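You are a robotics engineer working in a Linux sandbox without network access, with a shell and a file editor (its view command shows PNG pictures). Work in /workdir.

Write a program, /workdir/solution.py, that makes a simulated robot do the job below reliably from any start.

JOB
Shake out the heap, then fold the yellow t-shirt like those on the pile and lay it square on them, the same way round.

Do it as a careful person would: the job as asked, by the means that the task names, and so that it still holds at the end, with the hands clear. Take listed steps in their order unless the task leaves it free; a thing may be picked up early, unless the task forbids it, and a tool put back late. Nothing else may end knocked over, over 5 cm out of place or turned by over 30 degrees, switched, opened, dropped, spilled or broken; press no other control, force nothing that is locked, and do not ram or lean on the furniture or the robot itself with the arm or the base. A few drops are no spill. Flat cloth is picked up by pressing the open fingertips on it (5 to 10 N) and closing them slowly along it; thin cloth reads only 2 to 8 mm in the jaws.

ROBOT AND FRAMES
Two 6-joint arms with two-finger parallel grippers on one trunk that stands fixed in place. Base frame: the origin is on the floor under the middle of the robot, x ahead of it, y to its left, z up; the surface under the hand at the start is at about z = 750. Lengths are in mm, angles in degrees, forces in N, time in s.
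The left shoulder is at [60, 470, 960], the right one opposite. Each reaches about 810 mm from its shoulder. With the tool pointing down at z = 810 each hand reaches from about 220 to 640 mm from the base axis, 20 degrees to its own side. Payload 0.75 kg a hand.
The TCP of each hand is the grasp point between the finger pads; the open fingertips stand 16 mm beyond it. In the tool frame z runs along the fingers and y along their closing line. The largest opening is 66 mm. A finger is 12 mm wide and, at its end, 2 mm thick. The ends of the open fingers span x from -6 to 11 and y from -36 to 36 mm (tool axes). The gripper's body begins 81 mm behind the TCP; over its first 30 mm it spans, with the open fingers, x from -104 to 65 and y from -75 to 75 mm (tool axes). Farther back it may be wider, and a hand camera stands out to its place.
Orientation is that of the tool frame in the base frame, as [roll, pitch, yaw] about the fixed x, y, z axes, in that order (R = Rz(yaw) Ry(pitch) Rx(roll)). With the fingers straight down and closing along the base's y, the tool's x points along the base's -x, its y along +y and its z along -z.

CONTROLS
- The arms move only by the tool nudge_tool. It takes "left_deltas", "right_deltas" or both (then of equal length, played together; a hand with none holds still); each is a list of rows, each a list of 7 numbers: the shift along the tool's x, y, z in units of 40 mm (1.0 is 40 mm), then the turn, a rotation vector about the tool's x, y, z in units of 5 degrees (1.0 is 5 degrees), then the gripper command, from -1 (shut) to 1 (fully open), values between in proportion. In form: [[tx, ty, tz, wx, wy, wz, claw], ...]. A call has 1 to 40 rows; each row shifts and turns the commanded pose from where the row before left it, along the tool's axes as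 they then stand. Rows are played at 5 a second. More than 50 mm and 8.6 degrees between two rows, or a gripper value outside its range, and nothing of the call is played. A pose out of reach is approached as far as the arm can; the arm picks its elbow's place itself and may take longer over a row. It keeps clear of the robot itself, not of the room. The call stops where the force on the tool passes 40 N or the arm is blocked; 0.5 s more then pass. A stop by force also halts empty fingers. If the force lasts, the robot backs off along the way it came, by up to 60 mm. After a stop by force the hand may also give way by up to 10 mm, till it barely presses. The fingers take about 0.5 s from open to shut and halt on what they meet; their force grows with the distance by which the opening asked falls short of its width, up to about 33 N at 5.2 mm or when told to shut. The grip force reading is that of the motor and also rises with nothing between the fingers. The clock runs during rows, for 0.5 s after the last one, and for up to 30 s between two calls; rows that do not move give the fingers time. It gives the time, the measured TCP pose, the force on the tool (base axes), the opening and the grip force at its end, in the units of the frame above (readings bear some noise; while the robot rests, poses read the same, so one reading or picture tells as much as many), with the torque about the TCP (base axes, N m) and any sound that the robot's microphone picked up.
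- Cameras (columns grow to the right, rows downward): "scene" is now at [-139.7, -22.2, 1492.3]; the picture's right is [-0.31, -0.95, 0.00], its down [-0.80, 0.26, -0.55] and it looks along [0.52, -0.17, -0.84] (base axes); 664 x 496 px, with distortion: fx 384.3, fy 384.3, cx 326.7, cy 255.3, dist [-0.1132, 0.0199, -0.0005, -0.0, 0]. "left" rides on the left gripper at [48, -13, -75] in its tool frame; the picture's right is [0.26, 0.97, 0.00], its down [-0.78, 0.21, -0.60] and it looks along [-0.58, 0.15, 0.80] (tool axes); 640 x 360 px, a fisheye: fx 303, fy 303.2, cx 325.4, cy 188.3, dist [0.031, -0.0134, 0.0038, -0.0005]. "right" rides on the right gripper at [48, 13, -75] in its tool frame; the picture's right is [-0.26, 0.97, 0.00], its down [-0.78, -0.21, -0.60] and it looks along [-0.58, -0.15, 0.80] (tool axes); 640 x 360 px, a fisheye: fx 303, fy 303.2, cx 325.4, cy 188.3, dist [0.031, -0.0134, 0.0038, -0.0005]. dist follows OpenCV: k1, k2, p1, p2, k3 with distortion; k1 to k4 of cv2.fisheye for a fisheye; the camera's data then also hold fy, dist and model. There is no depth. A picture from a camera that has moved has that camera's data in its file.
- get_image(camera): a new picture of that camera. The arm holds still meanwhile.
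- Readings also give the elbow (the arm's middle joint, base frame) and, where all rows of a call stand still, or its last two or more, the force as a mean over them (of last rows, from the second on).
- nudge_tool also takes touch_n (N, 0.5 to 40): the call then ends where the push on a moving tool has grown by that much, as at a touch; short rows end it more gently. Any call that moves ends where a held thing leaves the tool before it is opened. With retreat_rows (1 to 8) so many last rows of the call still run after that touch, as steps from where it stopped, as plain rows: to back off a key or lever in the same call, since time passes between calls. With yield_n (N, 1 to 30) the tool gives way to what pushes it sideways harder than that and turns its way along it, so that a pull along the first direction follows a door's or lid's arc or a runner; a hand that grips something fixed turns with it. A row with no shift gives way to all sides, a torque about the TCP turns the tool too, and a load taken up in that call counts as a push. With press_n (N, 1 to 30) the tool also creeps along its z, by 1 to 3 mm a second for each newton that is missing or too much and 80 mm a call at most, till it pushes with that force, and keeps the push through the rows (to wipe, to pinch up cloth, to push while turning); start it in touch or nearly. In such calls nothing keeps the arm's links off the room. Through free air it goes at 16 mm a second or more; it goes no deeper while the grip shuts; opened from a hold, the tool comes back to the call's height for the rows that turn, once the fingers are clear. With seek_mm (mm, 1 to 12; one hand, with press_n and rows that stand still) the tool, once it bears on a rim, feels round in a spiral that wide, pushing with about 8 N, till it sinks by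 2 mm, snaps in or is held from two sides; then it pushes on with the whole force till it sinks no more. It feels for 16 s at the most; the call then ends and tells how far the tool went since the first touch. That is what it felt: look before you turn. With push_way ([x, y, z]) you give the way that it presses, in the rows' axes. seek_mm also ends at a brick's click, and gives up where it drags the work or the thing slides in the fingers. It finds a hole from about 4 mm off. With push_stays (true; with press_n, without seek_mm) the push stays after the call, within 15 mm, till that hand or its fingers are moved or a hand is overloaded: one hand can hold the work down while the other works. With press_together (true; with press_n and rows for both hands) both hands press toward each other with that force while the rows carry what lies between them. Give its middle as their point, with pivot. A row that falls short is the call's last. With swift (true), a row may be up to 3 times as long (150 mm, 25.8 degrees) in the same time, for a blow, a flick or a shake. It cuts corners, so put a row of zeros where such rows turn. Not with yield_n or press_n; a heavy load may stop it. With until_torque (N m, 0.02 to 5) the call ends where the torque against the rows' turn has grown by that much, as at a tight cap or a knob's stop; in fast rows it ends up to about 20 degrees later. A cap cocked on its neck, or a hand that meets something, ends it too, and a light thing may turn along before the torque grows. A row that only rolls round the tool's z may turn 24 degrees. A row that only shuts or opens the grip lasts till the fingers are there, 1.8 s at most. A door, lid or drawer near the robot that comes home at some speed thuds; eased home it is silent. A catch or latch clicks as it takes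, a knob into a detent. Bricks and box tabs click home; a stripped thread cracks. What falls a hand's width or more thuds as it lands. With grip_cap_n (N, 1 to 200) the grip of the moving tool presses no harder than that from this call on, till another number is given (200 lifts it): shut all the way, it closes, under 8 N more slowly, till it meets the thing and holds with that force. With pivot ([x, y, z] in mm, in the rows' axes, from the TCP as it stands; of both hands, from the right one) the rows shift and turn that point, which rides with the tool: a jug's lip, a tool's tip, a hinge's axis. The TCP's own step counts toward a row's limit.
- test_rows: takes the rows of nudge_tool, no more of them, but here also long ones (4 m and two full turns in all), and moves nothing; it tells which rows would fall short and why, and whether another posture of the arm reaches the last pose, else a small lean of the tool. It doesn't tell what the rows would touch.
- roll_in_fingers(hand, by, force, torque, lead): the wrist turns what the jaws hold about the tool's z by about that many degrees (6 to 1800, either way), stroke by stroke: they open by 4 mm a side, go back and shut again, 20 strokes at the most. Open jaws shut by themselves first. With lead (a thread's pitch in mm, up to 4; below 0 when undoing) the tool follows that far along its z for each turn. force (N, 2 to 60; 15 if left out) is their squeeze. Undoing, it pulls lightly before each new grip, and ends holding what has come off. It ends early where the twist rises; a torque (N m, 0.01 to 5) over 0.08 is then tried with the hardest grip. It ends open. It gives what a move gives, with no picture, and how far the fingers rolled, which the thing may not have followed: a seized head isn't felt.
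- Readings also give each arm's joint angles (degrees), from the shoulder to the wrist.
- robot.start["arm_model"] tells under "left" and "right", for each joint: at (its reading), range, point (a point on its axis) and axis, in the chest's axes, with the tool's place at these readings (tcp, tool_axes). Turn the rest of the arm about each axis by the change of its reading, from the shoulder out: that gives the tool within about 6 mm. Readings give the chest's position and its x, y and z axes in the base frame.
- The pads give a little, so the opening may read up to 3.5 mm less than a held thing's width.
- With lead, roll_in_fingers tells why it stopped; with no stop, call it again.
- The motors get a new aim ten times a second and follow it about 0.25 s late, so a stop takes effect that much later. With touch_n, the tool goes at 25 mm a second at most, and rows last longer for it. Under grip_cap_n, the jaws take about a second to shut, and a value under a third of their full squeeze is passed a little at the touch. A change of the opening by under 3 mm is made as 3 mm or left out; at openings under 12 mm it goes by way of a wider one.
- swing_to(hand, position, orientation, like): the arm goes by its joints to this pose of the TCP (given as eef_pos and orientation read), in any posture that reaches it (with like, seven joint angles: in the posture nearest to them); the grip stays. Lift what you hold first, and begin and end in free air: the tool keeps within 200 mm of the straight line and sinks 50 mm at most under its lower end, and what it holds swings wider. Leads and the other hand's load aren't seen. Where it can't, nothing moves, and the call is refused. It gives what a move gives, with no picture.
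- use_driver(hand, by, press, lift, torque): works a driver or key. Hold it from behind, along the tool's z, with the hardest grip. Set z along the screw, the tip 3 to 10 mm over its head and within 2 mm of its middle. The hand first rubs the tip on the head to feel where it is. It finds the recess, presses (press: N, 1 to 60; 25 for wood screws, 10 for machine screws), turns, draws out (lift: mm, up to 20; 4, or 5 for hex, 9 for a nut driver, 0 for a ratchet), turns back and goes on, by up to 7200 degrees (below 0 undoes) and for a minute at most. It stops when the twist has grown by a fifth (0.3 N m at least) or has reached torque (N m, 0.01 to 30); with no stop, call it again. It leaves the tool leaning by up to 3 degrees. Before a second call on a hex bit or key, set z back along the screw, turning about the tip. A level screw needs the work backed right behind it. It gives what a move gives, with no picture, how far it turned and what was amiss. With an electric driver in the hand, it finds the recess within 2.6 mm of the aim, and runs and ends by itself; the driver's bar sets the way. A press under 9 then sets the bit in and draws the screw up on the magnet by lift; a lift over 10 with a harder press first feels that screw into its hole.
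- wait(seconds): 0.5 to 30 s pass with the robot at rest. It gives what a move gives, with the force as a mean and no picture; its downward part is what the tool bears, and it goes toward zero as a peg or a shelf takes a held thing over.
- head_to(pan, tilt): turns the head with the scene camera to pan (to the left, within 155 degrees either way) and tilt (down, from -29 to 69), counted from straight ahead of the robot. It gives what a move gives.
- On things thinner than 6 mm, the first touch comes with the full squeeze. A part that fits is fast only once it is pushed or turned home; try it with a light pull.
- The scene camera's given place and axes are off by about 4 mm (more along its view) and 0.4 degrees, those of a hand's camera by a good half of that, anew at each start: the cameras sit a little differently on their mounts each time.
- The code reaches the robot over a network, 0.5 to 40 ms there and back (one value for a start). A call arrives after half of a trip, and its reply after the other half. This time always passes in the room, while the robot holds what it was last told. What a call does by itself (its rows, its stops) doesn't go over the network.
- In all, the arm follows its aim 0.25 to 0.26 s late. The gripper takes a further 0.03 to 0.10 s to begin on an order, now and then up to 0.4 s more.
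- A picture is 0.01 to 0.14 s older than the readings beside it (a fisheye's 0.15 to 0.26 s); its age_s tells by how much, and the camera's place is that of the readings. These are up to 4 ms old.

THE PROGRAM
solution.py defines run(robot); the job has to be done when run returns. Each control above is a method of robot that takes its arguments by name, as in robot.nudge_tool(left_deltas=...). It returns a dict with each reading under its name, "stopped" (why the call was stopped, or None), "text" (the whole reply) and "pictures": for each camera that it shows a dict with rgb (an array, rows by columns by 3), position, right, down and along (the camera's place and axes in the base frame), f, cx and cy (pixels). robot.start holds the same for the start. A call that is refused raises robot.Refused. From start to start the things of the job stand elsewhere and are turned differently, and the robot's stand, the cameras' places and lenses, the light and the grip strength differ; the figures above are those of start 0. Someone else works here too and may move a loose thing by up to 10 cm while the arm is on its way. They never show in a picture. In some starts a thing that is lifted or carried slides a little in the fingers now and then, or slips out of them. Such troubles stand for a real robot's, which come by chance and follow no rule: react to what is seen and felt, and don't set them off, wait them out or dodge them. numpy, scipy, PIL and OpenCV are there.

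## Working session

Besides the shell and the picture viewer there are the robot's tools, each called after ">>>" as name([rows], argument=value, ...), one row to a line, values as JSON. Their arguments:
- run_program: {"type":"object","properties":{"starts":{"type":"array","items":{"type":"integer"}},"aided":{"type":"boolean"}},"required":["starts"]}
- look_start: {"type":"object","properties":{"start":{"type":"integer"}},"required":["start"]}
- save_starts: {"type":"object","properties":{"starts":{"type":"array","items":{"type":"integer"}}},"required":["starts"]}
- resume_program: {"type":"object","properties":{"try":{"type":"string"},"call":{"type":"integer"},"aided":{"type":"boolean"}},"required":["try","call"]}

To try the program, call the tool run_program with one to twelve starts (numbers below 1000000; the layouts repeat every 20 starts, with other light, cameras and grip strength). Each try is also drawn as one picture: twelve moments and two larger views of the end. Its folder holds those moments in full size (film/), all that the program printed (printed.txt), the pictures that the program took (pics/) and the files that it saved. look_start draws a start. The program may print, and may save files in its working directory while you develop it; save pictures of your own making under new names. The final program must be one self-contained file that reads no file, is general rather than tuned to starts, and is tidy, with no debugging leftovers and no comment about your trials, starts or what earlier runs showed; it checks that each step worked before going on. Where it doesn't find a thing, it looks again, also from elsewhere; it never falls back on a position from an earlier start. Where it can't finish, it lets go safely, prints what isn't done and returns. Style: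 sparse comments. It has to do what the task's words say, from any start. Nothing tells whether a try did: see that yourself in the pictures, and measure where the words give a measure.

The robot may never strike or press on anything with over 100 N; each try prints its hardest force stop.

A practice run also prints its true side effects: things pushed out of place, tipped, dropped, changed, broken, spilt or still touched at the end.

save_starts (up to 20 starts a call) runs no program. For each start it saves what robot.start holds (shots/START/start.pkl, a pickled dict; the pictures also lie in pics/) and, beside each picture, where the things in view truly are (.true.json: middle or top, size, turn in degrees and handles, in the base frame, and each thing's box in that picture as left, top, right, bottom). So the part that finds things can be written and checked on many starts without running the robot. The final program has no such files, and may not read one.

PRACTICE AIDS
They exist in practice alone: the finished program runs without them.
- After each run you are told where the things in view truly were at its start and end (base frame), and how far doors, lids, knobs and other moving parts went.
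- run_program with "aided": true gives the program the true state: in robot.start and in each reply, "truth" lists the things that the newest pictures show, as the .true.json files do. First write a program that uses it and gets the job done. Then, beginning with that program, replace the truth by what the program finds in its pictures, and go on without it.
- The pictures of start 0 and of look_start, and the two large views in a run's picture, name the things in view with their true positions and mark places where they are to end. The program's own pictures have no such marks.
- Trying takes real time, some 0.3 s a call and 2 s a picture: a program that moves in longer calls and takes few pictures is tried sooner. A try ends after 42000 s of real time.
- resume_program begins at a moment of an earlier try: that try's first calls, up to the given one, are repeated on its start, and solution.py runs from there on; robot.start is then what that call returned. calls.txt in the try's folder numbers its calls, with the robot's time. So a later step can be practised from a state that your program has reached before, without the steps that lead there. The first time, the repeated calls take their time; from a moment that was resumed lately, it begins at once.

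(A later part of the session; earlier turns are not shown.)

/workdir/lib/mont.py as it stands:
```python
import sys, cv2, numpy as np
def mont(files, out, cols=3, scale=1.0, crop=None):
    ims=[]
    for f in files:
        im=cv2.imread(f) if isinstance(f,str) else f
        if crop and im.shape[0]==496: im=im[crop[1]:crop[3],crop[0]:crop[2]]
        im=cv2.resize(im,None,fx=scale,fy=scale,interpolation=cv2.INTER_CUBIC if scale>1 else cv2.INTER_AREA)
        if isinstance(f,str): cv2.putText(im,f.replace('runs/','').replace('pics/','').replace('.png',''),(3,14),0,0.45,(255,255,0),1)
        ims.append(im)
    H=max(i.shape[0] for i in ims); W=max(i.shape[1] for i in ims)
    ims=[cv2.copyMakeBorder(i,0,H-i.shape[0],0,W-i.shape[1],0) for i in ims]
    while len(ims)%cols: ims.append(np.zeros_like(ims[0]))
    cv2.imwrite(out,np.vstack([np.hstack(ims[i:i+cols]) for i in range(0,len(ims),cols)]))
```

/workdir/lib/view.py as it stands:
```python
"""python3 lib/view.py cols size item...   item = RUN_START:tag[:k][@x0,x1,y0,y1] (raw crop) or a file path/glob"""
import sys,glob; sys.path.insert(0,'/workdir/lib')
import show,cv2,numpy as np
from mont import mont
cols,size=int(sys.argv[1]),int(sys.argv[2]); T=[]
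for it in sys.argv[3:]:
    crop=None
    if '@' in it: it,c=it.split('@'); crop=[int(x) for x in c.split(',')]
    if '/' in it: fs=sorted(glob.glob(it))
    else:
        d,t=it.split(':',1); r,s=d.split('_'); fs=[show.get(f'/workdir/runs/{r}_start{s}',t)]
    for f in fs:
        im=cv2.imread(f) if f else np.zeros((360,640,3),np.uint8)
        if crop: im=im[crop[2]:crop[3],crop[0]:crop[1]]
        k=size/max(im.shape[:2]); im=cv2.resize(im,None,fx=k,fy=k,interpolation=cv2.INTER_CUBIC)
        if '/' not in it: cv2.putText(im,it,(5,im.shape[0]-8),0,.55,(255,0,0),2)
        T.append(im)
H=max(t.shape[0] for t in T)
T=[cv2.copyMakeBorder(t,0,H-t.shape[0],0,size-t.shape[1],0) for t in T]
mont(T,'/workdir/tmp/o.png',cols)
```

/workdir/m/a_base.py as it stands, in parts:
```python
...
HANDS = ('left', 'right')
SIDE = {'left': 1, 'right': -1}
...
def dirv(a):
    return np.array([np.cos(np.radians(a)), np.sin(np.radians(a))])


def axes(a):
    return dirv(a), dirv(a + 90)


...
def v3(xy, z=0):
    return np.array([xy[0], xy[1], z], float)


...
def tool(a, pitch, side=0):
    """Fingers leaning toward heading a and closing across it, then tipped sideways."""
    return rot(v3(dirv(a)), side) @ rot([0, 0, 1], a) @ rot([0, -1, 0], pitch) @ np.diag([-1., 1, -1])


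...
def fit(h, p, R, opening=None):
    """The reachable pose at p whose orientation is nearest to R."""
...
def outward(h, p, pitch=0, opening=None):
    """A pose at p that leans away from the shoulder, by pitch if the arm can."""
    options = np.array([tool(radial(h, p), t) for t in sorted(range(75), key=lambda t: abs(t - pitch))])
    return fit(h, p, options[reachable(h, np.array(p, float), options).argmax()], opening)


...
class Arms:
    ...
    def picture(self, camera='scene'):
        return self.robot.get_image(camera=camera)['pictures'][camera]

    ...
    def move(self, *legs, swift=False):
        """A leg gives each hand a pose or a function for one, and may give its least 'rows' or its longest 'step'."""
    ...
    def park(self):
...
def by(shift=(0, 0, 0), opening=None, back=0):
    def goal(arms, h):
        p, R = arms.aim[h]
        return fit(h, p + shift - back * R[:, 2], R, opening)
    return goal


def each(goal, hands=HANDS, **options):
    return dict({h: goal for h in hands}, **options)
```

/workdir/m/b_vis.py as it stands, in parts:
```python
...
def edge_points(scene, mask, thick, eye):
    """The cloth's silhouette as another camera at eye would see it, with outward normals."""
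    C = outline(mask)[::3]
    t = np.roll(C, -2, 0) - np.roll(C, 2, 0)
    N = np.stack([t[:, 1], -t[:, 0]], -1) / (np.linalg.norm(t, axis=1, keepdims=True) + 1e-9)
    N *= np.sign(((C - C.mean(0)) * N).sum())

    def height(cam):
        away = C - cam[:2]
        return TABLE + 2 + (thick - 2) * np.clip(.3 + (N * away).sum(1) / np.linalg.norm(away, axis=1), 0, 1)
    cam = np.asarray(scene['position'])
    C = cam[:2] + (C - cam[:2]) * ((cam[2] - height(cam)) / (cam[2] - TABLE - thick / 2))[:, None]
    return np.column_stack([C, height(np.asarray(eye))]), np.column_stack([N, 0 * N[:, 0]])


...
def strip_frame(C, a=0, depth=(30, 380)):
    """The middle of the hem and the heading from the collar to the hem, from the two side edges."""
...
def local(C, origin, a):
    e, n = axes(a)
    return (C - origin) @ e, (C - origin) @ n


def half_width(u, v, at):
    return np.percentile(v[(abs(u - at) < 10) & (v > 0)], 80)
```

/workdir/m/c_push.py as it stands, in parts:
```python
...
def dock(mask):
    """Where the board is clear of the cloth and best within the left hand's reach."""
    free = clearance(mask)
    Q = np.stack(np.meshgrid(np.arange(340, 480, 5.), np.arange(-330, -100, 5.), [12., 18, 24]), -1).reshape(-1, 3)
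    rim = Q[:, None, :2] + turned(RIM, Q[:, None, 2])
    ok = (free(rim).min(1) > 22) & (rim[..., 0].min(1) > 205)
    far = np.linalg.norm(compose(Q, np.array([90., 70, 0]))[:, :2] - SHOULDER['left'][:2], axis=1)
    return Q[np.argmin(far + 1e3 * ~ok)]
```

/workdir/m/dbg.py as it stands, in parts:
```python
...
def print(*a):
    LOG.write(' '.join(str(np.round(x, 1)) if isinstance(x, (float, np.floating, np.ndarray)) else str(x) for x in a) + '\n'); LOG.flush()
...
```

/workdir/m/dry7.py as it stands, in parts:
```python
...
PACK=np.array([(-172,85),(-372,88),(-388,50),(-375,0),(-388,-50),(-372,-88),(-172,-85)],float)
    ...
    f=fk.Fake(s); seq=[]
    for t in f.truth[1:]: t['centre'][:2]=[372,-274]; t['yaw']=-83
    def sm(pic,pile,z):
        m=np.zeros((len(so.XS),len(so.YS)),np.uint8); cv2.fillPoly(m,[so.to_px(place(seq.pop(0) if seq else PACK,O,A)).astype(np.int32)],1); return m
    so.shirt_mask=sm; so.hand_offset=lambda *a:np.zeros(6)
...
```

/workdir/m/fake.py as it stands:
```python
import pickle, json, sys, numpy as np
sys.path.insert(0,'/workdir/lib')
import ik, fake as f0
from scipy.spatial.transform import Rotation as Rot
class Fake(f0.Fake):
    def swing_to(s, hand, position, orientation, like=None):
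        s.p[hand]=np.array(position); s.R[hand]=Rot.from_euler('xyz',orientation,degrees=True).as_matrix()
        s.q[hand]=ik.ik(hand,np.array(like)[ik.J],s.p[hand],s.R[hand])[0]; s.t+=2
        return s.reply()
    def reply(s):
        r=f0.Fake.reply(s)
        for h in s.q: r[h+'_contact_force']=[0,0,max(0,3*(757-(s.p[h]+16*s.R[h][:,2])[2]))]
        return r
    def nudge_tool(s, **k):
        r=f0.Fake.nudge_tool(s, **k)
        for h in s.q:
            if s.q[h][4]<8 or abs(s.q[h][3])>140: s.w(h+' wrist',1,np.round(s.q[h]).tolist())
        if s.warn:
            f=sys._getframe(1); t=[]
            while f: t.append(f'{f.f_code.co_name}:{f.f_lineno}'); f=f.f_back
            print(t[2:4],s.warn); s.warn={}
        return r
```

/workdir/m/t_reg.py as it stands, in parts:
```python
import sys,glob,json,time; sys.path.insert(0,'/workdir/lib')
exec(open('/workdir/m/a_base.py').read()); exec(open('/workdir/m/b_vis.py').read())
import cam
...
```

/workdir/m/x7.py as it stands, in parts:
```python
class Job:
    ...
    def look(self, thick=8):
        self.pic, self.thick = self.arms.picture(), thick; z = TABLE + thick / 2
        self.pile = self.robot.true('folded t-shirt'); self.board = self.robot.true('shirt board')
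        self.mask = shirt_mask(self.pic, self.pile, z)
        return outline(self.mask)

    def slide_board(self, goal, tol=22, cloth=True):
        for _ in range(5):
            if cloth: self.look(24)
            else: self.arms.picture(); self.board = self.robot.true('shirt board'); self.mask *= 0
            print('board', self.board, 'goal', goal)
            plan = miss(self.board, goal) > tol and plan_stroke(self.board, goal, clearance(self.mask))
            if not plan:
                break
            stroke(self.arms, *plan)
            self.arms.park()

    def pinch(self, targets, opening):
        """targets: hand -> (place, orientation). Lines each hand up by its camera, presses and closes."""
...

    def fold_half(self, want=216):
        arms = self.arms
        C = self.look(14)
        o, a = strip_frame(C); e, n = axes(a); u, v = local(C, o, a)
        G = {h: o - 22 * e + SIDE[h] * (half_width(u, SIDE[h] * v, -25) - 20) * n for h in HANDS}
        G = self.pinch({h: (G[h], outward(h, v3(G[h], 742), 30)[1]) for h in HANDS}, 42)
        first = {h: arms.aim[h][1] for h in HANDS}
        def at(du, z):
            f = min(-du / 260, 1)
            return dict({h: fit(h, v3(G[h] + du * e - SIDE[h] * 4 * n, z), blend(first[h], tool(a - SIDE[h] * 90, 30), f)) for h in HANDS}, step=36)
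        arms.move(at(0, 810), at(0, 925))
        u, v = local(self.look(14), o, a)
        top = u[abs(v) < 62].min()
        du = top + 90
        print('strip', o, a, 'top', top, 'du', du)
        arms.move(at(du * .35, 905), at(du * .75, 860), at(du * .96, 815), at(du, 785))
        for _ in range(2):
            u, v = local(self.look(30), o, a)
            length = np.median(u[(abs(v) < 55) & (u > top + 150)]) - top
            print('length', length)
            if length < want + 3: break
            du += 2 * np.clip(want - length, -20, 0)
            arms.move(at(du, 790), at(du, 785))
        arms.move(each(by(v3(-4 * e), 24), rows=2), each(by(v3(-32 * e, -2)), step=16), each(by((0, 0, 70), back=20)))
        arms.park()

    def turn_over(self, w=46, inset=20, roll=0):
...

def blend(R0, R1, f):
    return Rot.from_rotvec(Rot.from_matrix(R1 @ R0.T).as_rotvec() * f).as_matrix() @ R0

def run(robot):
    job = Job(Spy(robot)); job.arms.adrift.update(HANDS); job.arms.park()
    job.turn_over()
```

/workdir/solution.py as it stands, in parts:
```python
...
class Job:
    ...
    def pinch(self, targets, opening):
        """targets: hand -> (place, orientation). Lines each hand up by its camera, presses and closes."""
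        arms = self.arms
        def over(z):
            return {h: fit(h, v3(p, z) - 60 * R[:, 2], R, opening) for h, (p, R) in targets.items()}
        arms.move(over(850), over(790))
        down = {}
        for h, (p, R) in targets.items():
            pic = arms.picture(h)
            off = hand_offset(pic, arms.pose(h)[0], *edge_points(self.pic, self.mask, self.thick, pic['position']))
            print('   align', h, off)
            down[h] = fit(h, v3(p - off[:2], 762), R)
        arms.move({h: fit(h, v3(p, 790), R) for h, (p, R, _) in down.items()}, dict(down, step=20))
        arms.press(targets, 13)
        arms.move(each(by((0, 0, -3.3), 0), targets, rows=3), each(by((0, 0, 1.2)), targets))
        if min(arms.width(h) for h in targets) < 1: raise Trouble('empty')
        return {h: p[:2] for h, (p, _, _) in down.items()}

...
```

View /workdir/tmp/o.png

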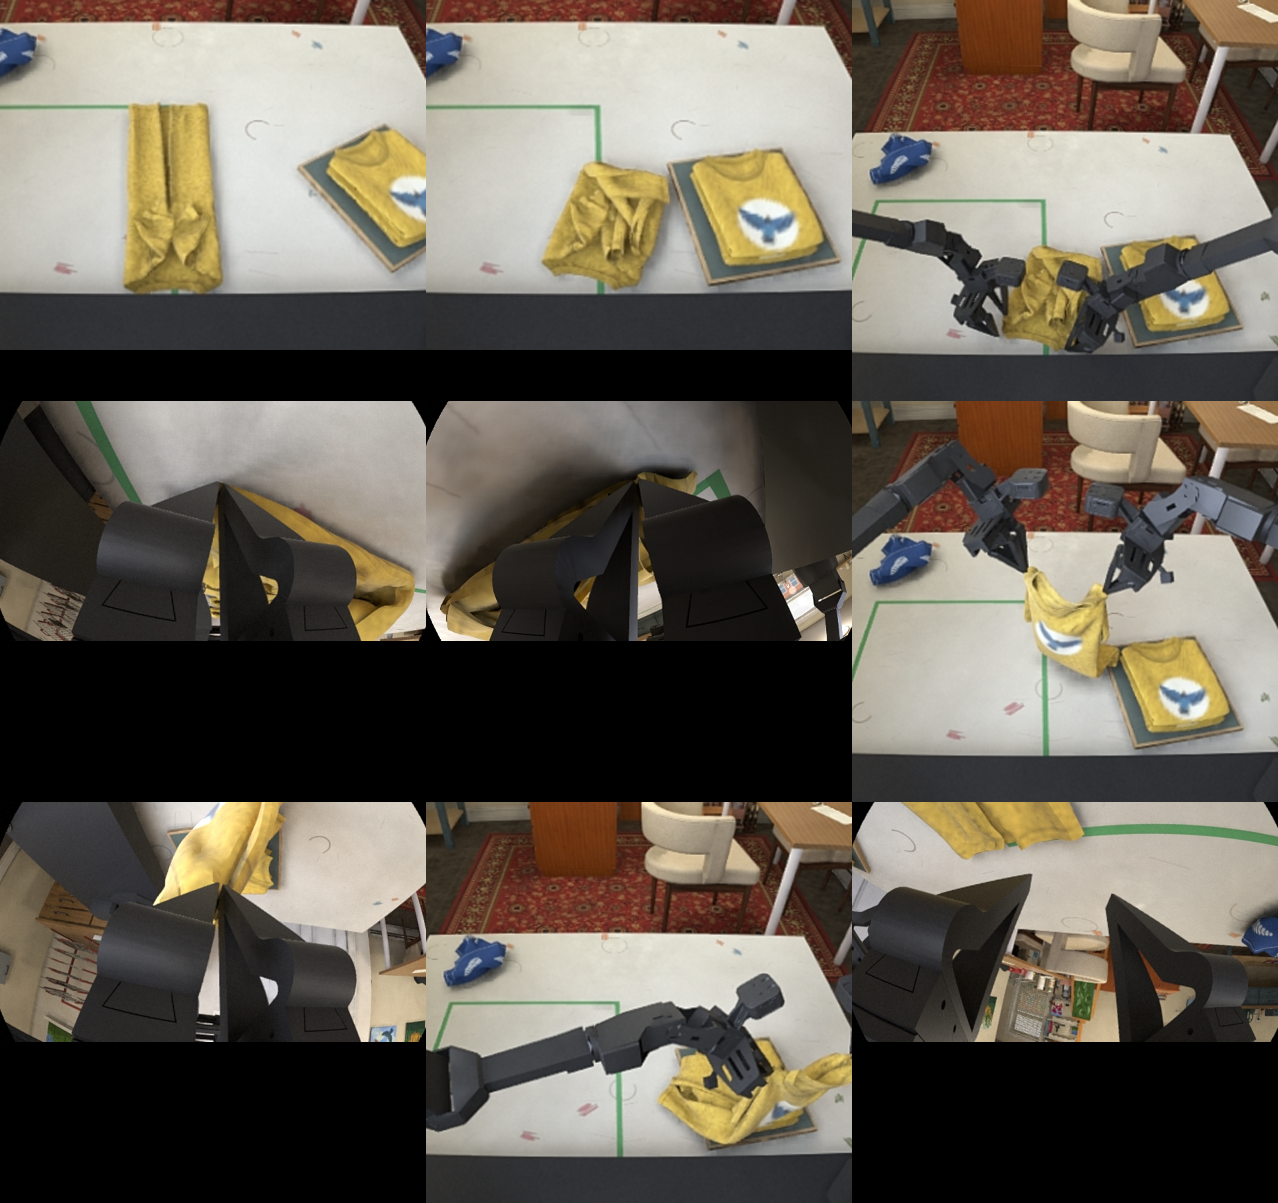

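```bash
cd /workdir; python3 - <<'E'
s=open('m/x7.py').read()
i=s.index('    def fold_half'); j=s.index('def blend')
new='''    def lay_on_pile(self, w=36, inset=22):
        arms = self.arms
        C = self.look(14); pc, pa = self.pile[:2], self.pile[2]
        o, a = strip_frame(C); e, n = axes(a); u, v = local(C, o, a)
        top = np.percentile(u, 2)
        hw = {h: half_width(u, SIDE[h] * v, top + 55) for h in HANDS}
        end = {h: u[abs(SIDE[h] * v - hw[h] + inset) < 6].min() for h in HANDS}
        print('strip', o, a, 'top', top, 'hw', np.array(list(hw.values())), 'end', np.array(list(end.values())))
        G = {h: o + (end[h] + w / 2 - 6) * e + SIDE[h] * (hw[h] - inset) * n for h in HANDS}
        pitch = {'left': 30, 'right': 14}
        def hand(h, yaw, more=0):
            return tool(yaw - SIDE[h] * 90, pitch[h] + more)
        G = self.pinch({h: (G[h], hand(h, a)) for h in HANDS}, w)
        arms.picture('left'); arms.picture('right')
        mid = (G['left'] + G['right']) / 2; half = (G['left'] - G['right']) @ n / 2 + 3
        L = 388
        def at(m, yaw, z, more=15):
            return dict({h: fit(h, v3(m + SIDE[h] * half * dirv(yaw + 90), z), hand(h, yaw, more)) for h in HANDS}, step=40)
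        arms.move(at(mid + 8 * e, a, 790, 0), at(mid + 70 * e, a, 920), at(mid + 170 * e, a, 1080), at(mid + 200 * e, a, 840 + L))
        arms.picture()
        pe = dirv(pa); foot = pc + 78 * pe
        arms.move(at(foot, pa, 840 + L), {}, {})
        arms.picture(); arms.picture('left'); arms.picture('right')
        arms.move(at(foot - 4 * pe, pa, 806 + L), at(foot - 45 * pe, pa, 778 + L), at(pc - 112 * pe, pa, 804 + L - 180))
        arms.picture()
        R = 200
        arc = [at(pc + (-108 + R * np.sin(np.radians(t))) * pe, pa, 822 + (R - 15) * np.cos(np.radians(t)), 15 - t / 6) for t in (20, 40, 60, 78, 90)]
        arms.move(*arc)
        arms.picture(); arms.picture('left'); arms.picture('right')
        arms.move(each(by(v3(3 * pe), 24), rows=2), each(by(v3(30 * pe, -2)), step=15), each(by((0, 0, 60), back=30)))
        arms.park()
        arms.picture()
        for h in HANDS:
            p = v3(pc + SIDE[h] * 110 * dirv(pa + 90), 900)
            arms.move({h: outward(h, p, 30, 66)}, swift=True); arms.picture(h); arms.park()

'''
s=s[:i]+new+s[j:]
s=s.replace("    job.turn_over()","    job.look(14); job.slide_board(dock(job.mask), 16)\n    job.lay_on_pile()").replace("self.look(24)\n            else","self.look(14)\n            else")
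open('m/x8.py','w').write(s)
c=open('m/c_push.py').read()
c=c.replace("[12., 18, 24]","[-4., 0, 4, 8, 12]").replace("free(rim).min(1) > 22","free(rim).min(1) > 18").replace("np.array([90., 70, 0])","np.array([75., 70, 0])")
open('m/c_push.py','w').write(c)
b=open('m/b_vis.py').read()
b=b.replace("    return np.column_stack([C, height(np.asarray(eye))]), np.column_stack([N, 0 * N[:, 0]])","    shown = C[:, 0] > 228\n    return np.column_stack([C, height(np.asarray(eye))])[shown], np.column_stack([N, 0 * N[:, 0]])[shown]")
open('m/b_vis.py','w').write(b)
d=open('m/dry7.py').read()
d=d.replace("seq.pop(0) if seq else PACK","STRIP").replace("    for t in f.truth[1:]: t['centre'][:2]=[372,-274]; t['yaw']=-83\n","")
open('m/dry8.py','w').write(d)
E
cat m/a_base.py m/b_vis.py m/c_push.py m/dbg.py m/x8.py > solution.py; python3 m/dry8.py 650 -10 0 3; grep -v "^#\|TEXT" tmp/log.txt | head -70; cat lib/fake.py
```

```text
  stroke right 14 [ 419. -434.   29.] -> [ 359. -241.] 6
['pinch:518', 'lay_on_pile:536'] {'hands': (-12, 1), 'left platform': (3, 3), 'right platform': (2, 3)}
['press:161', 'pinch:519'] {'hands': (-8, 0), 'left platform': (2, 0), 'right platform': (2, 0)}
['press:161', 'pinch:519'] {'hands': (-14, 0), 'left platform': (2, 0), 'right platform': (5, 0)}
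['pinch:520', 'lay_on_pile:536'] {'hands': (-17, 0), 'left platform': (1, 1), 'right platform': (7, 3)}
['lay_on_pile:542', 'run:566'] {'hands': (-4, 0)}
3 time 44
    l [290, 500, 1030] lag [-46, 393, 64] F [0, 0, 0] w 66 q [0, 88, -17]
    r [290, -500, 1030] lag [-29, -348, -15] F [0, 0, 0] w 66 q [0, 88, -17]
    l [290, 500, 1030] lag [0, 0, 0] F [0, 0, 0] w 46.0 q [0, 88, -17]
    r [290, -500, 1030] lag [0, 0, 0] F [0, 0, 0] w 46.0 q [0, 88, -17]
    T [[392, -28, 762], [416, -27, 751], [502, -63, 751], [343, 70, 766]] [448.0, 31.0, 752.0] 0.2 850.0
    T [[392, -28, 762], [416, -27, 751], [502, -63, 751], [343, 70, 766]] [448.0, 31.0, 752.0] 0.2 850.0
board [ 419. -434.   29.] goal [ 345. -240.    4.]
    r [458, -586, 762] lag [0, 0, 0] F [0, 0, 0] w 66.0 q [10, 61, 34]
    r [458, -586, 759] lag [0, 0, 0] F [0, 0, 0] w 66.0 q [10, 60, 34]
    r [458, -586, 756] lag [0, 0, 0] F [0, 0, 2] w 66.0 q [10, 60, 34]
    r [458, -586, 754] lag [0, 0, 0] F [0, 0, 10] w 66.0 q [10, 60, 34]
    r [331, -369, 758] lag [0, 0, 0] F [0, 0, 0] w 66.0 q [29, 30, 69]
    r [335, -409, 930] lag [0, 0, 0] F [0, 0, 0] w 66.0 q [15, 67, 80]
    l [290, 500, 1030] lag [0, 0, 0] F [0, 0, 0] w 46.0 q [0, 88, -17]
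    r [290, -500, 1030] lag [0, 0, 0] F [0, 0, 0] w 46.0 q [0, 88, -17]
    T [[392, -28, 762], [416, -27, 751], [502, -63, 751], [343, 70, 766]] [448.0, 31.0, 752.0] 0.2 850.0
board [ 358.7 -240.6    5.6] goal [ 345. -240.    4.]
    T [[392, -28, 762], [416, -27, 751], [502, -63, 751], [343, 70, 766]] [448.0, 31.0, 752.0] 0.2 850.0
strip [650. -10.] -0.0 top -426.0 hw [87.9 87.9] end [-423.6 -423.6]
    l [238, 86, 842] lag [0, 0, 0] F [0, 0, 0] w 36.0 q [41, 24, -68]
    r [238, -90, 848] lag [0, 0, 0] F [0, 0, 0] w 36.0 q [10, 42, -35]
   align left [0. 0. 0. 0. 0. 0.]
   align right [0. 0. 0. 0. 0. 0.]
    l [238, 56, 762] lag [0, 0, 0] F [0, 0, 0] w 36.0 q [30, 30, -54]
    r [238, -76, 762] lag [0, 0, 0] F [0, 0, 0] w 36.0 q [18, 29, -43]
    l [238, 56, 757] lag [0, 0, 0] F [0, 0, 0] w 36.0 q [24, 34, -47]
    r [238, -76, 758] lag [0, 0, 0] F [0, 0, 0] w 36.0 q [24, 32, -49]
    l [238, 56, 752] lag [0, 0, 0] F [0, 0, 14] w 36.0 q [19, 38, -41]
    r [238, -76, 753] lag [0, 0, 0] F [0, 0, 12] w 36.0 q [31, 34, -57]
    l [238, 56, 750] lag [0, 0, 0] F [0, 0, 20] w 3 q [15, 43, -37]
    r [238, -76, 751] lag [0, 0, 0] F [0, 0, 18] w 3 q [32, 33, -57]
    l [438, 59, 1228] lag [0, 0, 0] F [0, 0, 0] w 3 q [41, 86, -48]
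    r [438, -79, 1228] lag [0, 0, 0] F [0, 0, 0] w 3 q [20, 87, -51]
    T [[392, -28, 762], [416, -27, 751], [502, -63, 751], [343, 70, 766]] [448.0, 31.0, 752.0] 0.2 850.0
    l [430, -164, 1228] lag [0, 0, 0] F [0, 0, 0] w 3 q [60, 28, -74]
    r [443, -302, 1228] lag [0, 0, 0] F [0, 0, 0] w 3 q [35, 118, -68]
    T [[392, -28, 762], [416, -27, 751], [502, -63, 751], [343, 70, 766]] [448.0, 31.0, 752.0] 0.2 850.0
    l [240, -183, 1012] lag [0, 0, 0] F [0, 0, 0] w 3 q [12, 47, -18]
    r [254, -320, 1012] lag [0, 0, 0] F [0, 0, 0] w 3 q [29, 78, -89]
    T [[392, -28, 762], [416, -27, 751], [502, -63, 751], [343, 70, 766]] [448.0, 31.0, 752.0] 0.2 850.0
    l [444, -163, 822] lag [0, 0, 0] F [0, 0, 0] w 3 q [31, 39, -50]
    r [457, -300, 822] lag [0, 0, 0] F [0, 0, 0] w 3 q [17, 52, -90]
    T [[392, -28, 762], [416, -27, 751], [502, -63, 751], [343, 70, 766]] [448.0, 31.0, 752.0] 0.2 850.0
    l [471, -135, 896] lag [0, 0, 0] F [0, 0, 0] w 24.0 q [50, 31, -71]
    r [491, -304, 909] lag [0, 0, 0] F [0, 0, 0] w 24.0 q [15, 69, -86]
    l [290, 500, 1030] lag [0, 0, 0] F [0, 0, 0] w 46.0 q [0, 88, -17]
    r [290, -500, 1030] lag [0, 0, 0] F [0, 0, 0] w 46.0 q [0, 88, -17]
    T [[392, -28, 762], [416, -27, 751], [502, -63, 751], [343, 70, 766]] [448.0, 31.0, 752.0] 0.2 850.0
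    l [348, -131, 900] lag [0, 0, 0] F [0, 0, 0] w 66.0 q [0, 54, 0]
    l [290, 500, 1030] lag [0, 0, 0] F [0, 0, 0] w 46.0 q [0, 88, -18]
    r [290, -500, 1030] lag [0, 0, 0] F [0, 0, 0] w 46.0 q [0, 88, -17]
    r [369, -350, 900] lag [0, 0, 0] F [0, 0, 0] w 66.0 q [0, 24, 0]
    l [290, 500, 1030] lag [0, 0, 0] F [0, 0, 0] w 46.0 q [0, 88, -18]
    r [290, -500, 1030] lag [0, 0, 0] F [0, 0, 0] w 46.0 q [0, 88, -17]
import pickle, json, numpy as np, ik
from scipy.spatial.transform import Rotation as Rot
SH = {'left': np.array([60., 470, 960]), 'right': np.array([60., -470, 960])}
BODY = np.array([[x, y, z] for x in (-40, 0, 40) for y in (-75, -37, 0, 37, 75) for z in (-81, -111)] + [[-104, 0, -100], [65, 0, -81], [65, 25, -81], [65, -25, -81], [0, 0, -150], [0, 0, -200]])
class Fake:
    class Refused(Exception): pass
    def __init__(s, n):
        s.start = pickle.load(open(f'/workdir/shots/{n}/start.pkl', 'rb'))
        s.truth = json.load(open(f'/workdir/shots/{n}/pics/000_scene.true.json'))['things']
        s.start['truth'] = s.truth
        s.p = {h: np.array(s.start[h + '_eef_pos']) for h in SH}
        s.R = {h: Rot.from_euler('xyz', s.start[h + '_orientation'], degrees=True).as_matrix() for h in SH}
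        s.q = {h: np.array(s.start[h + '_joint angles'])[ik.J] for h in SH}
        s.g = {h: 1 for h in SH}; s.t = 0; s.warn = {}; s.pic = s.start['pictures']['scene']
    def reply(s):
        r = dict(stopped=None, text='clock: 0', clock=round(s.t, 1), pictures={}, truth=s.truth)
        for h in SH:
            r[h + '_eef_pos'] = list(s.p[h]); r[h + '_orientation'] = list(Rot.from_matrix(s.R[h]).as_euler('xyz', degrees=True))
            r[h + '_contact_force'] = [0, 0, 0]; r[h + '_gripper_width'] = max(3, 33 * (s.g[h] + 1)); r[h + '_finger_force'] = 0
            r[h + '_joint angles'] = list(np.insert(s.q[h], 2, 0))
        return r
    def head_to(s, **k): s.t += 1; return s.reply()
    def wait(s, seconds): s.t += seconds; return s.reply()
    def test_rows(s, **k): return dict(text='ok')
    def get_image(s, camera): return dict(text='taken', stopped=None, truth=s.truth, pictures={camera: s.pic if camera == 'scene' else s.start['pictures'][camera]})
    def w(s, k, v, info=''):
        if k not in s.warn or v > s.warn[k][0]: s.warn[k] = (round(float(v)), info)
    def nudge_tool(s, left_deltas=None, right_deltas=None, swift=False, **k):
        D = {h: d for h, d in (('left', left_deltas), ('right', right_deltas)) if d is not None}
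        n = {len(d) for d in D.values()}; assert len(n) == 1; n = n.pop(); assert 1 <= n <= 40
        for i in range(n):
            for h, d in D.items():
                r = np.array(d[i]); f = 3 if swift else 1
                assert np.linalg.norm(r[:3]) * 40 <= 50 * f and np.linalg.norm(r[3:6]) * 5 <= 8.6 * f and abs(r[6]) <= 1, r
                s.p[h] = s.p[h] + s.R[h] @ r[:3] * 40; s.R[h] = s.R[h] @ Rot.from_rotvec(np.radians(r[3:6] * 5)).as_matrix(); s.g[h] = r[6]
                q, e, pt = ik.ik(h, s.q[h], s.p[h], s.R[h]); at = (i, np.round(s.p[h]).astype(int).tolist(), np.round(q).astype(int).tolist())
                if e > 4: s.w(h + ' short', e, at)
                if np.abs(q - s.q[h]).max() > 35 * f: s.w(h + ' jump', np.abs(q - s.q[h]).max(), at)
                s.q[h] = q
            box = {h: s.p[h] + BODY @ s.R[h].T for h in SH}
            dd = np.linalg.norm(box['left'][:, None] - box['right'][None], axis=2).min()
            if dd < 45: s.w('hands', -dd, i)
            for h in D:
                B = box[h]
                if B[:, 2].min() < 762: s.w(h + ' low', 762 - B[:, 2].min(), i)
                c = np.minimum(185 - B[:, 0], 850 - B[:, 2]).max()
                if c > 0: s.w(h + ' platform', c, i)
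        s.t += n * .2 + .5
        return s.reply()
```

```bash
cd /workdir; python3 - <<'E'
s=open('m/x8.py').read()
s=s.replace("pitch = {'left': 30, 'right': 14}","pitch = {'left': 36, 'right': 21}")
s=s.replace("return tool(yaw - SIDE[h] * 90, pitch[h] + more)","return tool(yaw - SIDE[h] * 90, pitch[h] + more, side * -SIDE[h])").replace("def hand(h, yaw, more=0):","def hand(h, yaw, more=0, side=0):")
s=s.replace("hand(h, a)) for h","hand(h, a, 0, 10)) for h")
s=s.replace("down[h] = fit(h, v3(p - off[:2], 762), R)","down[h] = (v3(p - off[:2], 762), *fit(h, v3(p - off[:2], 745), R)[1:])")
open('m/x8.py','w').write(s)
E
cat m/a_base.py m/b_vis.py m/c_push.py m/dbg.py m/x8.py > solution.py; python3 m/dry8.py 650 -10 0 3; grep -A14 "^strip" tmp/log.txt | grep -v "^#\|TEXT"; python3 -c "
import solution as s, numpy as np
print(s.tool(-90,36,-10)[:,2], s.tool(90,21,10)[:,2])"; rm -f log.txt
```

```text
  stroke right 14 [ 419. -434.   29.] -> [ 359. -241.] 6
['pinch:518', 'lay_on_pile:536'] {'left platform': (8, 3)}
['press:161', 'pinch:519'] {'left platform': (8, 0), 'right platform': (4, 0)}
['press:161', 'pinch:519'] {'left platform': (8, 0), 'right platform': (7, 0)}
['pinch:520', 'lay_on_pile:536'] {'left platform': (8, 0), 'right platform': (7, 3)}
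['lay_on_pile:542', 'run:566'] {'left platform': (11, 0)}
3 time 43
strip [650. -10.] -0.0 top -426.0 hw [87.9 87.9] end [-423.6 -423.6]
    l [247, 91, 838] lag [0, 0, 0] F [0, 0, 0] w 36.0 q [62, 34, -88]
    r [248, -97, 845] lag [0, 0, 0] F [0, 0, 0] w 36.0 q [30, 43, -56]
   align left [0. 0. 0. 0. 0. 0.]
   align right [0. 0. 0. 0. 0. 0.]
    l [238, 56, 762] lag [0, 0, 0] F [0, 0, 0] w 36.0 q [69, 30, -93]
    r [238, -76, 762] lag [0, 0, 0] F [0, 0, 0] w 36.0 q [39, 32, -64]
    l [238, 56, 757] lag [0, 0, 0] F [0, 0, 0] w 36.0 q [71, 29, -95]
    r [238, -76, 758] lag [0, 0, 0] F [0, 0, 0] w 36.0 q [40, 31, -65]
[-0.14048433 -0.58778525 -0.79672621] [-0.16211454  0.35836795 -0.91939724]
```

>>> resume_program(try="008_start3", call=39, aided=true)

```text
start 3: the program crashed; ended at 103 s after 29 calls; force stops 0; side effects: pile board was pushed out of place; bird shirt is still touched; picture: runs/016_start3/film.png
truly, at the start (base frame, mm): t-shirt middle [410.0, -9.0, 780.0], its own corners (two of the hem, then the upper outer ends) [[392.0, -28.0, 762.0], [416.0, -27.0, 751.0], [502.0, -63.0, 751.0], [343.0, 70.0, 766.0]], the middle of its top edge [448.0, 31.0, 752.0], 21% lying open; folded t-shirt middle [420.0, -435.0, 793.0], turned -60.0 degrees; folded t-shirt middle [420.0, -437.0, 772.0], turned -62.0 degrees; shirt board middle [419.0, -434.0, 756.0], turned -61.0 degrees
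truly, at the end (base frame, mm): t-shirt middle [409.0, -22.0, 758.0], its own corners (two of the hem, then the upper outer ends) [[635.0, 1.0, 769.0], [631.0, -31.0, 767.0], [330.0, -91.0, 769.0], [335.0, 45.0, 775.0]], the middle of its top edge [213.0, -24.0, 752.0], 47% lying open; folded t-shirt middle [344.0, -239.0, 772.0], turned -88.0 degrees; shirt board middle [339.0, -240.0, 756.0], turned -88.0 degrees; folded t-shirt middle [340.0, -242.0, 793.0], turned -87.0 degrees
Traceback (most recent call last):
  File "solution.py", line 566, in run
    job.lay_on_pile()
    ~~~~~~~~~~~~~~~^^
  File "solution.py", line 536, in lay_on_pile
    G = self.pinch({h: (G[h], hand(h, a, 0, 10)) for h in HANDS}, w)
  File "solution.py", line 521, in pinch
    if min(arms.width(h) for h in targets) < 1: raise Trouble('empty')
                                                ^^^^^^^^^^^^^^^^^^^^^^
<run_path>.Trouble: empty
```

```bash
cd /workdir; cat runs/016_start3/log.txt | tail -60; ls runs/016_start3/pics; python3 lib/view.py 2 640 'runs/016_start3/pics/*_left.png' 'runs/016_start3/pics/*_right.png' "$(ls runs/016_start3/pics/*_scene.png | tail -1)@220,520,150,380" 'runs/016_start3/film/11_*@200,480,160,380'
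```

```text
    T [[640, 2, 769], [636, -33, 767], [343, -88, 769], [344, 46, 774]] [223.0, -19.0, 752.0] 0.5 789.0
#5 get_image look<slide_board.s dt 1 08:47 clock None stop None
    T [[640, 2, 769], [636, -33, 767], [343, -88, 769], [344, 46, 774]] [223.0, -19.0, 752.0] 0.5 789.0
board [ 419. -434.   29.] goal [ 345. -240.    4.]
#6 nudge_tool stroke<slide_board dt 4 08:47 clock 75.7 stop None
    r [456, -587, 758] lag [-1, 0, -4] F [1, -1, 3] w 63.6 q [10, 61, 35]
#7 nudge_tool press<stroke<slide_board dt 1 08:47 clock 76.4 stop None
    r [456, -586, 755] lag [-2, 0, -4] F [2, -1, 2] w 63.6 q [10, 60, 34]
#8 nudge_tool press<stroke<slide_board dt 1 08:47 clock 77.2 stop None
    r [455, -586, 752] lag [-3, 0, -5] F [0, -1, 3] w 63.6 q [10, 60, 34]
#9 nudge_tool press<stroke<slide_board dt 1 08:47 clock 77.9 stop None
    r [454, -586, 751] lag [-3, 0, -4] F [-1, 0, 4] w 63.6 q [10, 60, 34]
#10 nudge_tool press<stroke<slide_board dt 1 08:47 clock 78.6 stop None
    r [455, -586, 751] lag [-3, 0, -2] F [-4, 0, 8] w 63.6 q [10, 60, 34]
#11 nudge_tool stroke<slide_board dt 10 08:47 clock 83.3 stop None
    r [328, -375, 751] lag [-3, -6, -5] F [6, -5, -5] w 65.9 q [29, 30, 68]
#12 nudge_tool stroke<slide_board dt 2 08:47 clock 84.0 stop None
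    r [328, -370, 751] lag [-2, -7, -6] F [4, -5, -3] w 65.9 q [29, 29, 69]
#13 nudge_tool stroke<slide_board dt 3 08:47 clock 85.8 stop None
    r [328, -409, 919] lag [-7, 0, -11] F [0, 1, -4] w 65.9 q [16, 66, 79]
#14 nudge_tool park<slide_board dt 2 08:47 clock 87.2 stop None
    l [287, 500, 1026] lag [-3, 0, -4] F [-3, 0, -1] w 45.9 q [0, 88, -18]
    r [288, -497, 1022] lag [-2, 3, -8] F [0, 1, -5] w 46.2 q [0, 88, -17]
#15 get_image look<slide_board.s dt 1 08:47 clock None stop None
    T [[640, 2, 769], [636, -33, 767], [343, -88, 769], [344, 46, 774]] [223.0, -19.0, 752.0] 0.5 789.0
board [ 368. -239.    3.] goal [ 345. -240.    4.]
#16 nudge_tool stroke<slide_board dt 4 08:47 clock 90.5 stop None
    r [523, -212, 753] lag [-6, -2, -9] F [-2, -1, 2] w 64.0 q [5, 88, 23]
#17 nudge_tool press<stroke<slide_board dt 1 08:47 clock 91.3 stop None
    r [523, -212, 750] lag [-6, -2, -6] F [-12, -6, 6] w 64.4 q [5, 88, 23]
#18 nudge_tool press<stroke<slide_board dt 1 08:47 clock 92.0 stop None
    r [523, -212, 750] lag [-6, -2, -4] F [-15, -7, 10] w 64.4 q [5, 88, 23]
#19 nudge_tool stroke<slide_board dt 3 08:47 clock 93.5 stop None
    r [478, -219, 750] lag [1, -9, -11] F [12, 5, 0] w 64.0 q [5, 76, 23]
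#20 nudge_tool stroke<slide_board dt 3 08:47 clock 95.0 stop None
    r [511, -209, 913] lag [-6, -1, -17] F [-6, -2, -3] w 64.0 q [5, 107, 24]
#21 nudge_tool park<slide_board dt 2 08:47 clock 96.5 stop None
    l [288, 499, 1026] lag [-2, -1, -4] F [-2, 0, 0] w 45.9 q [0, 88, -18]
    r [300, -497, 1024] lag [10, 3, -6] F [4, -2, 2] w 46.2 q [0, 87, -16]
#22 get_image look<slide_board.s dt 1 08:47 clock None stop None
    T [[640, 2, 769], [636, -33, 767], [343, -88, 769], [344, 46, 774]] [223.0, -19.0, 752.0] 0.5 789.0
board [ 339. -240.    2.] goal [ 345. -240.    4.]
#23 get_image look<lay_on_pile.s dt 1 08:47 clock None stop None
    T [[640, 2, 769], [636, -33, 767], [343, -88, 769], [344, 46, 774]] [223.0, -19.0, 752.0] 0.5 789.0
strip [651.  -10.1] 1.0 top -431.5 hw [78.8 79.4] end [-432.  -430.2]
#24 nudge_tool pinch<lay_on_pile dt 4 08:47 clock 99.7 stop None
    l [239, 76, 837] lag [1, 2, 0] F [1, -1, 4] w 37.0 q [62, 32, -85]
    r [247, -99, 840] lag [3, -3, -6] F [0, 2, 4] w 37.0 q [30, 44, -57]
#25 get_image pinch<lay_on_pile.l dt 3 08:47 clock None stop None
   align left [ 1.   3.   0.9 -2.5 -0.4  4.7]
#26 get_image pinch<lay_on_pile.r dt 2 08:47 clock None stop None
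   align right [ 1.3  6.4  1.2  4.   0.  -1.7]
#27 nudge_tool pinch<lay_on_pile dt 7 08:48 clock 101.2 stop None
    l [228, 38, 763] lag [-1, 2, 1] F [-3, 7, 13] w 36.3 q [61, 37, -77]
    r [235, -84, 761] lag [3, -3, -1] F [2, 0, 7] w 37.0 q [47, 34, -74]
#28 nudge_tool press<pinch<lay_on_pile dt 9 08:48 clock 101.9 stop None
    r [235, -82, 761] lag [3, -1, 1] F [0, -2, 11] w 36.6 q [48, 33, -75]
#29 nudge_tool pinch<lay_on_pile dt 14 08:48 clock 103.2 stop None
    l [229, 38, 757] lag [0, 2, -3] F [1, -1, 3] w 0.0 q [61, 36, -78]
    r [234, -83, 757] lag [2, -2, 0] F [-1, -2, 10] w 3.0 q [48, 33, -75]
055_scene.json
055_scene.png
056_scene.json
056_scene.png
068_scene.json
068_scene.png
076_scene.json
076_scene.png
077_scene.json
077_scene.png
079_left.json
079_left.png
080_right.json
080_right.png
```

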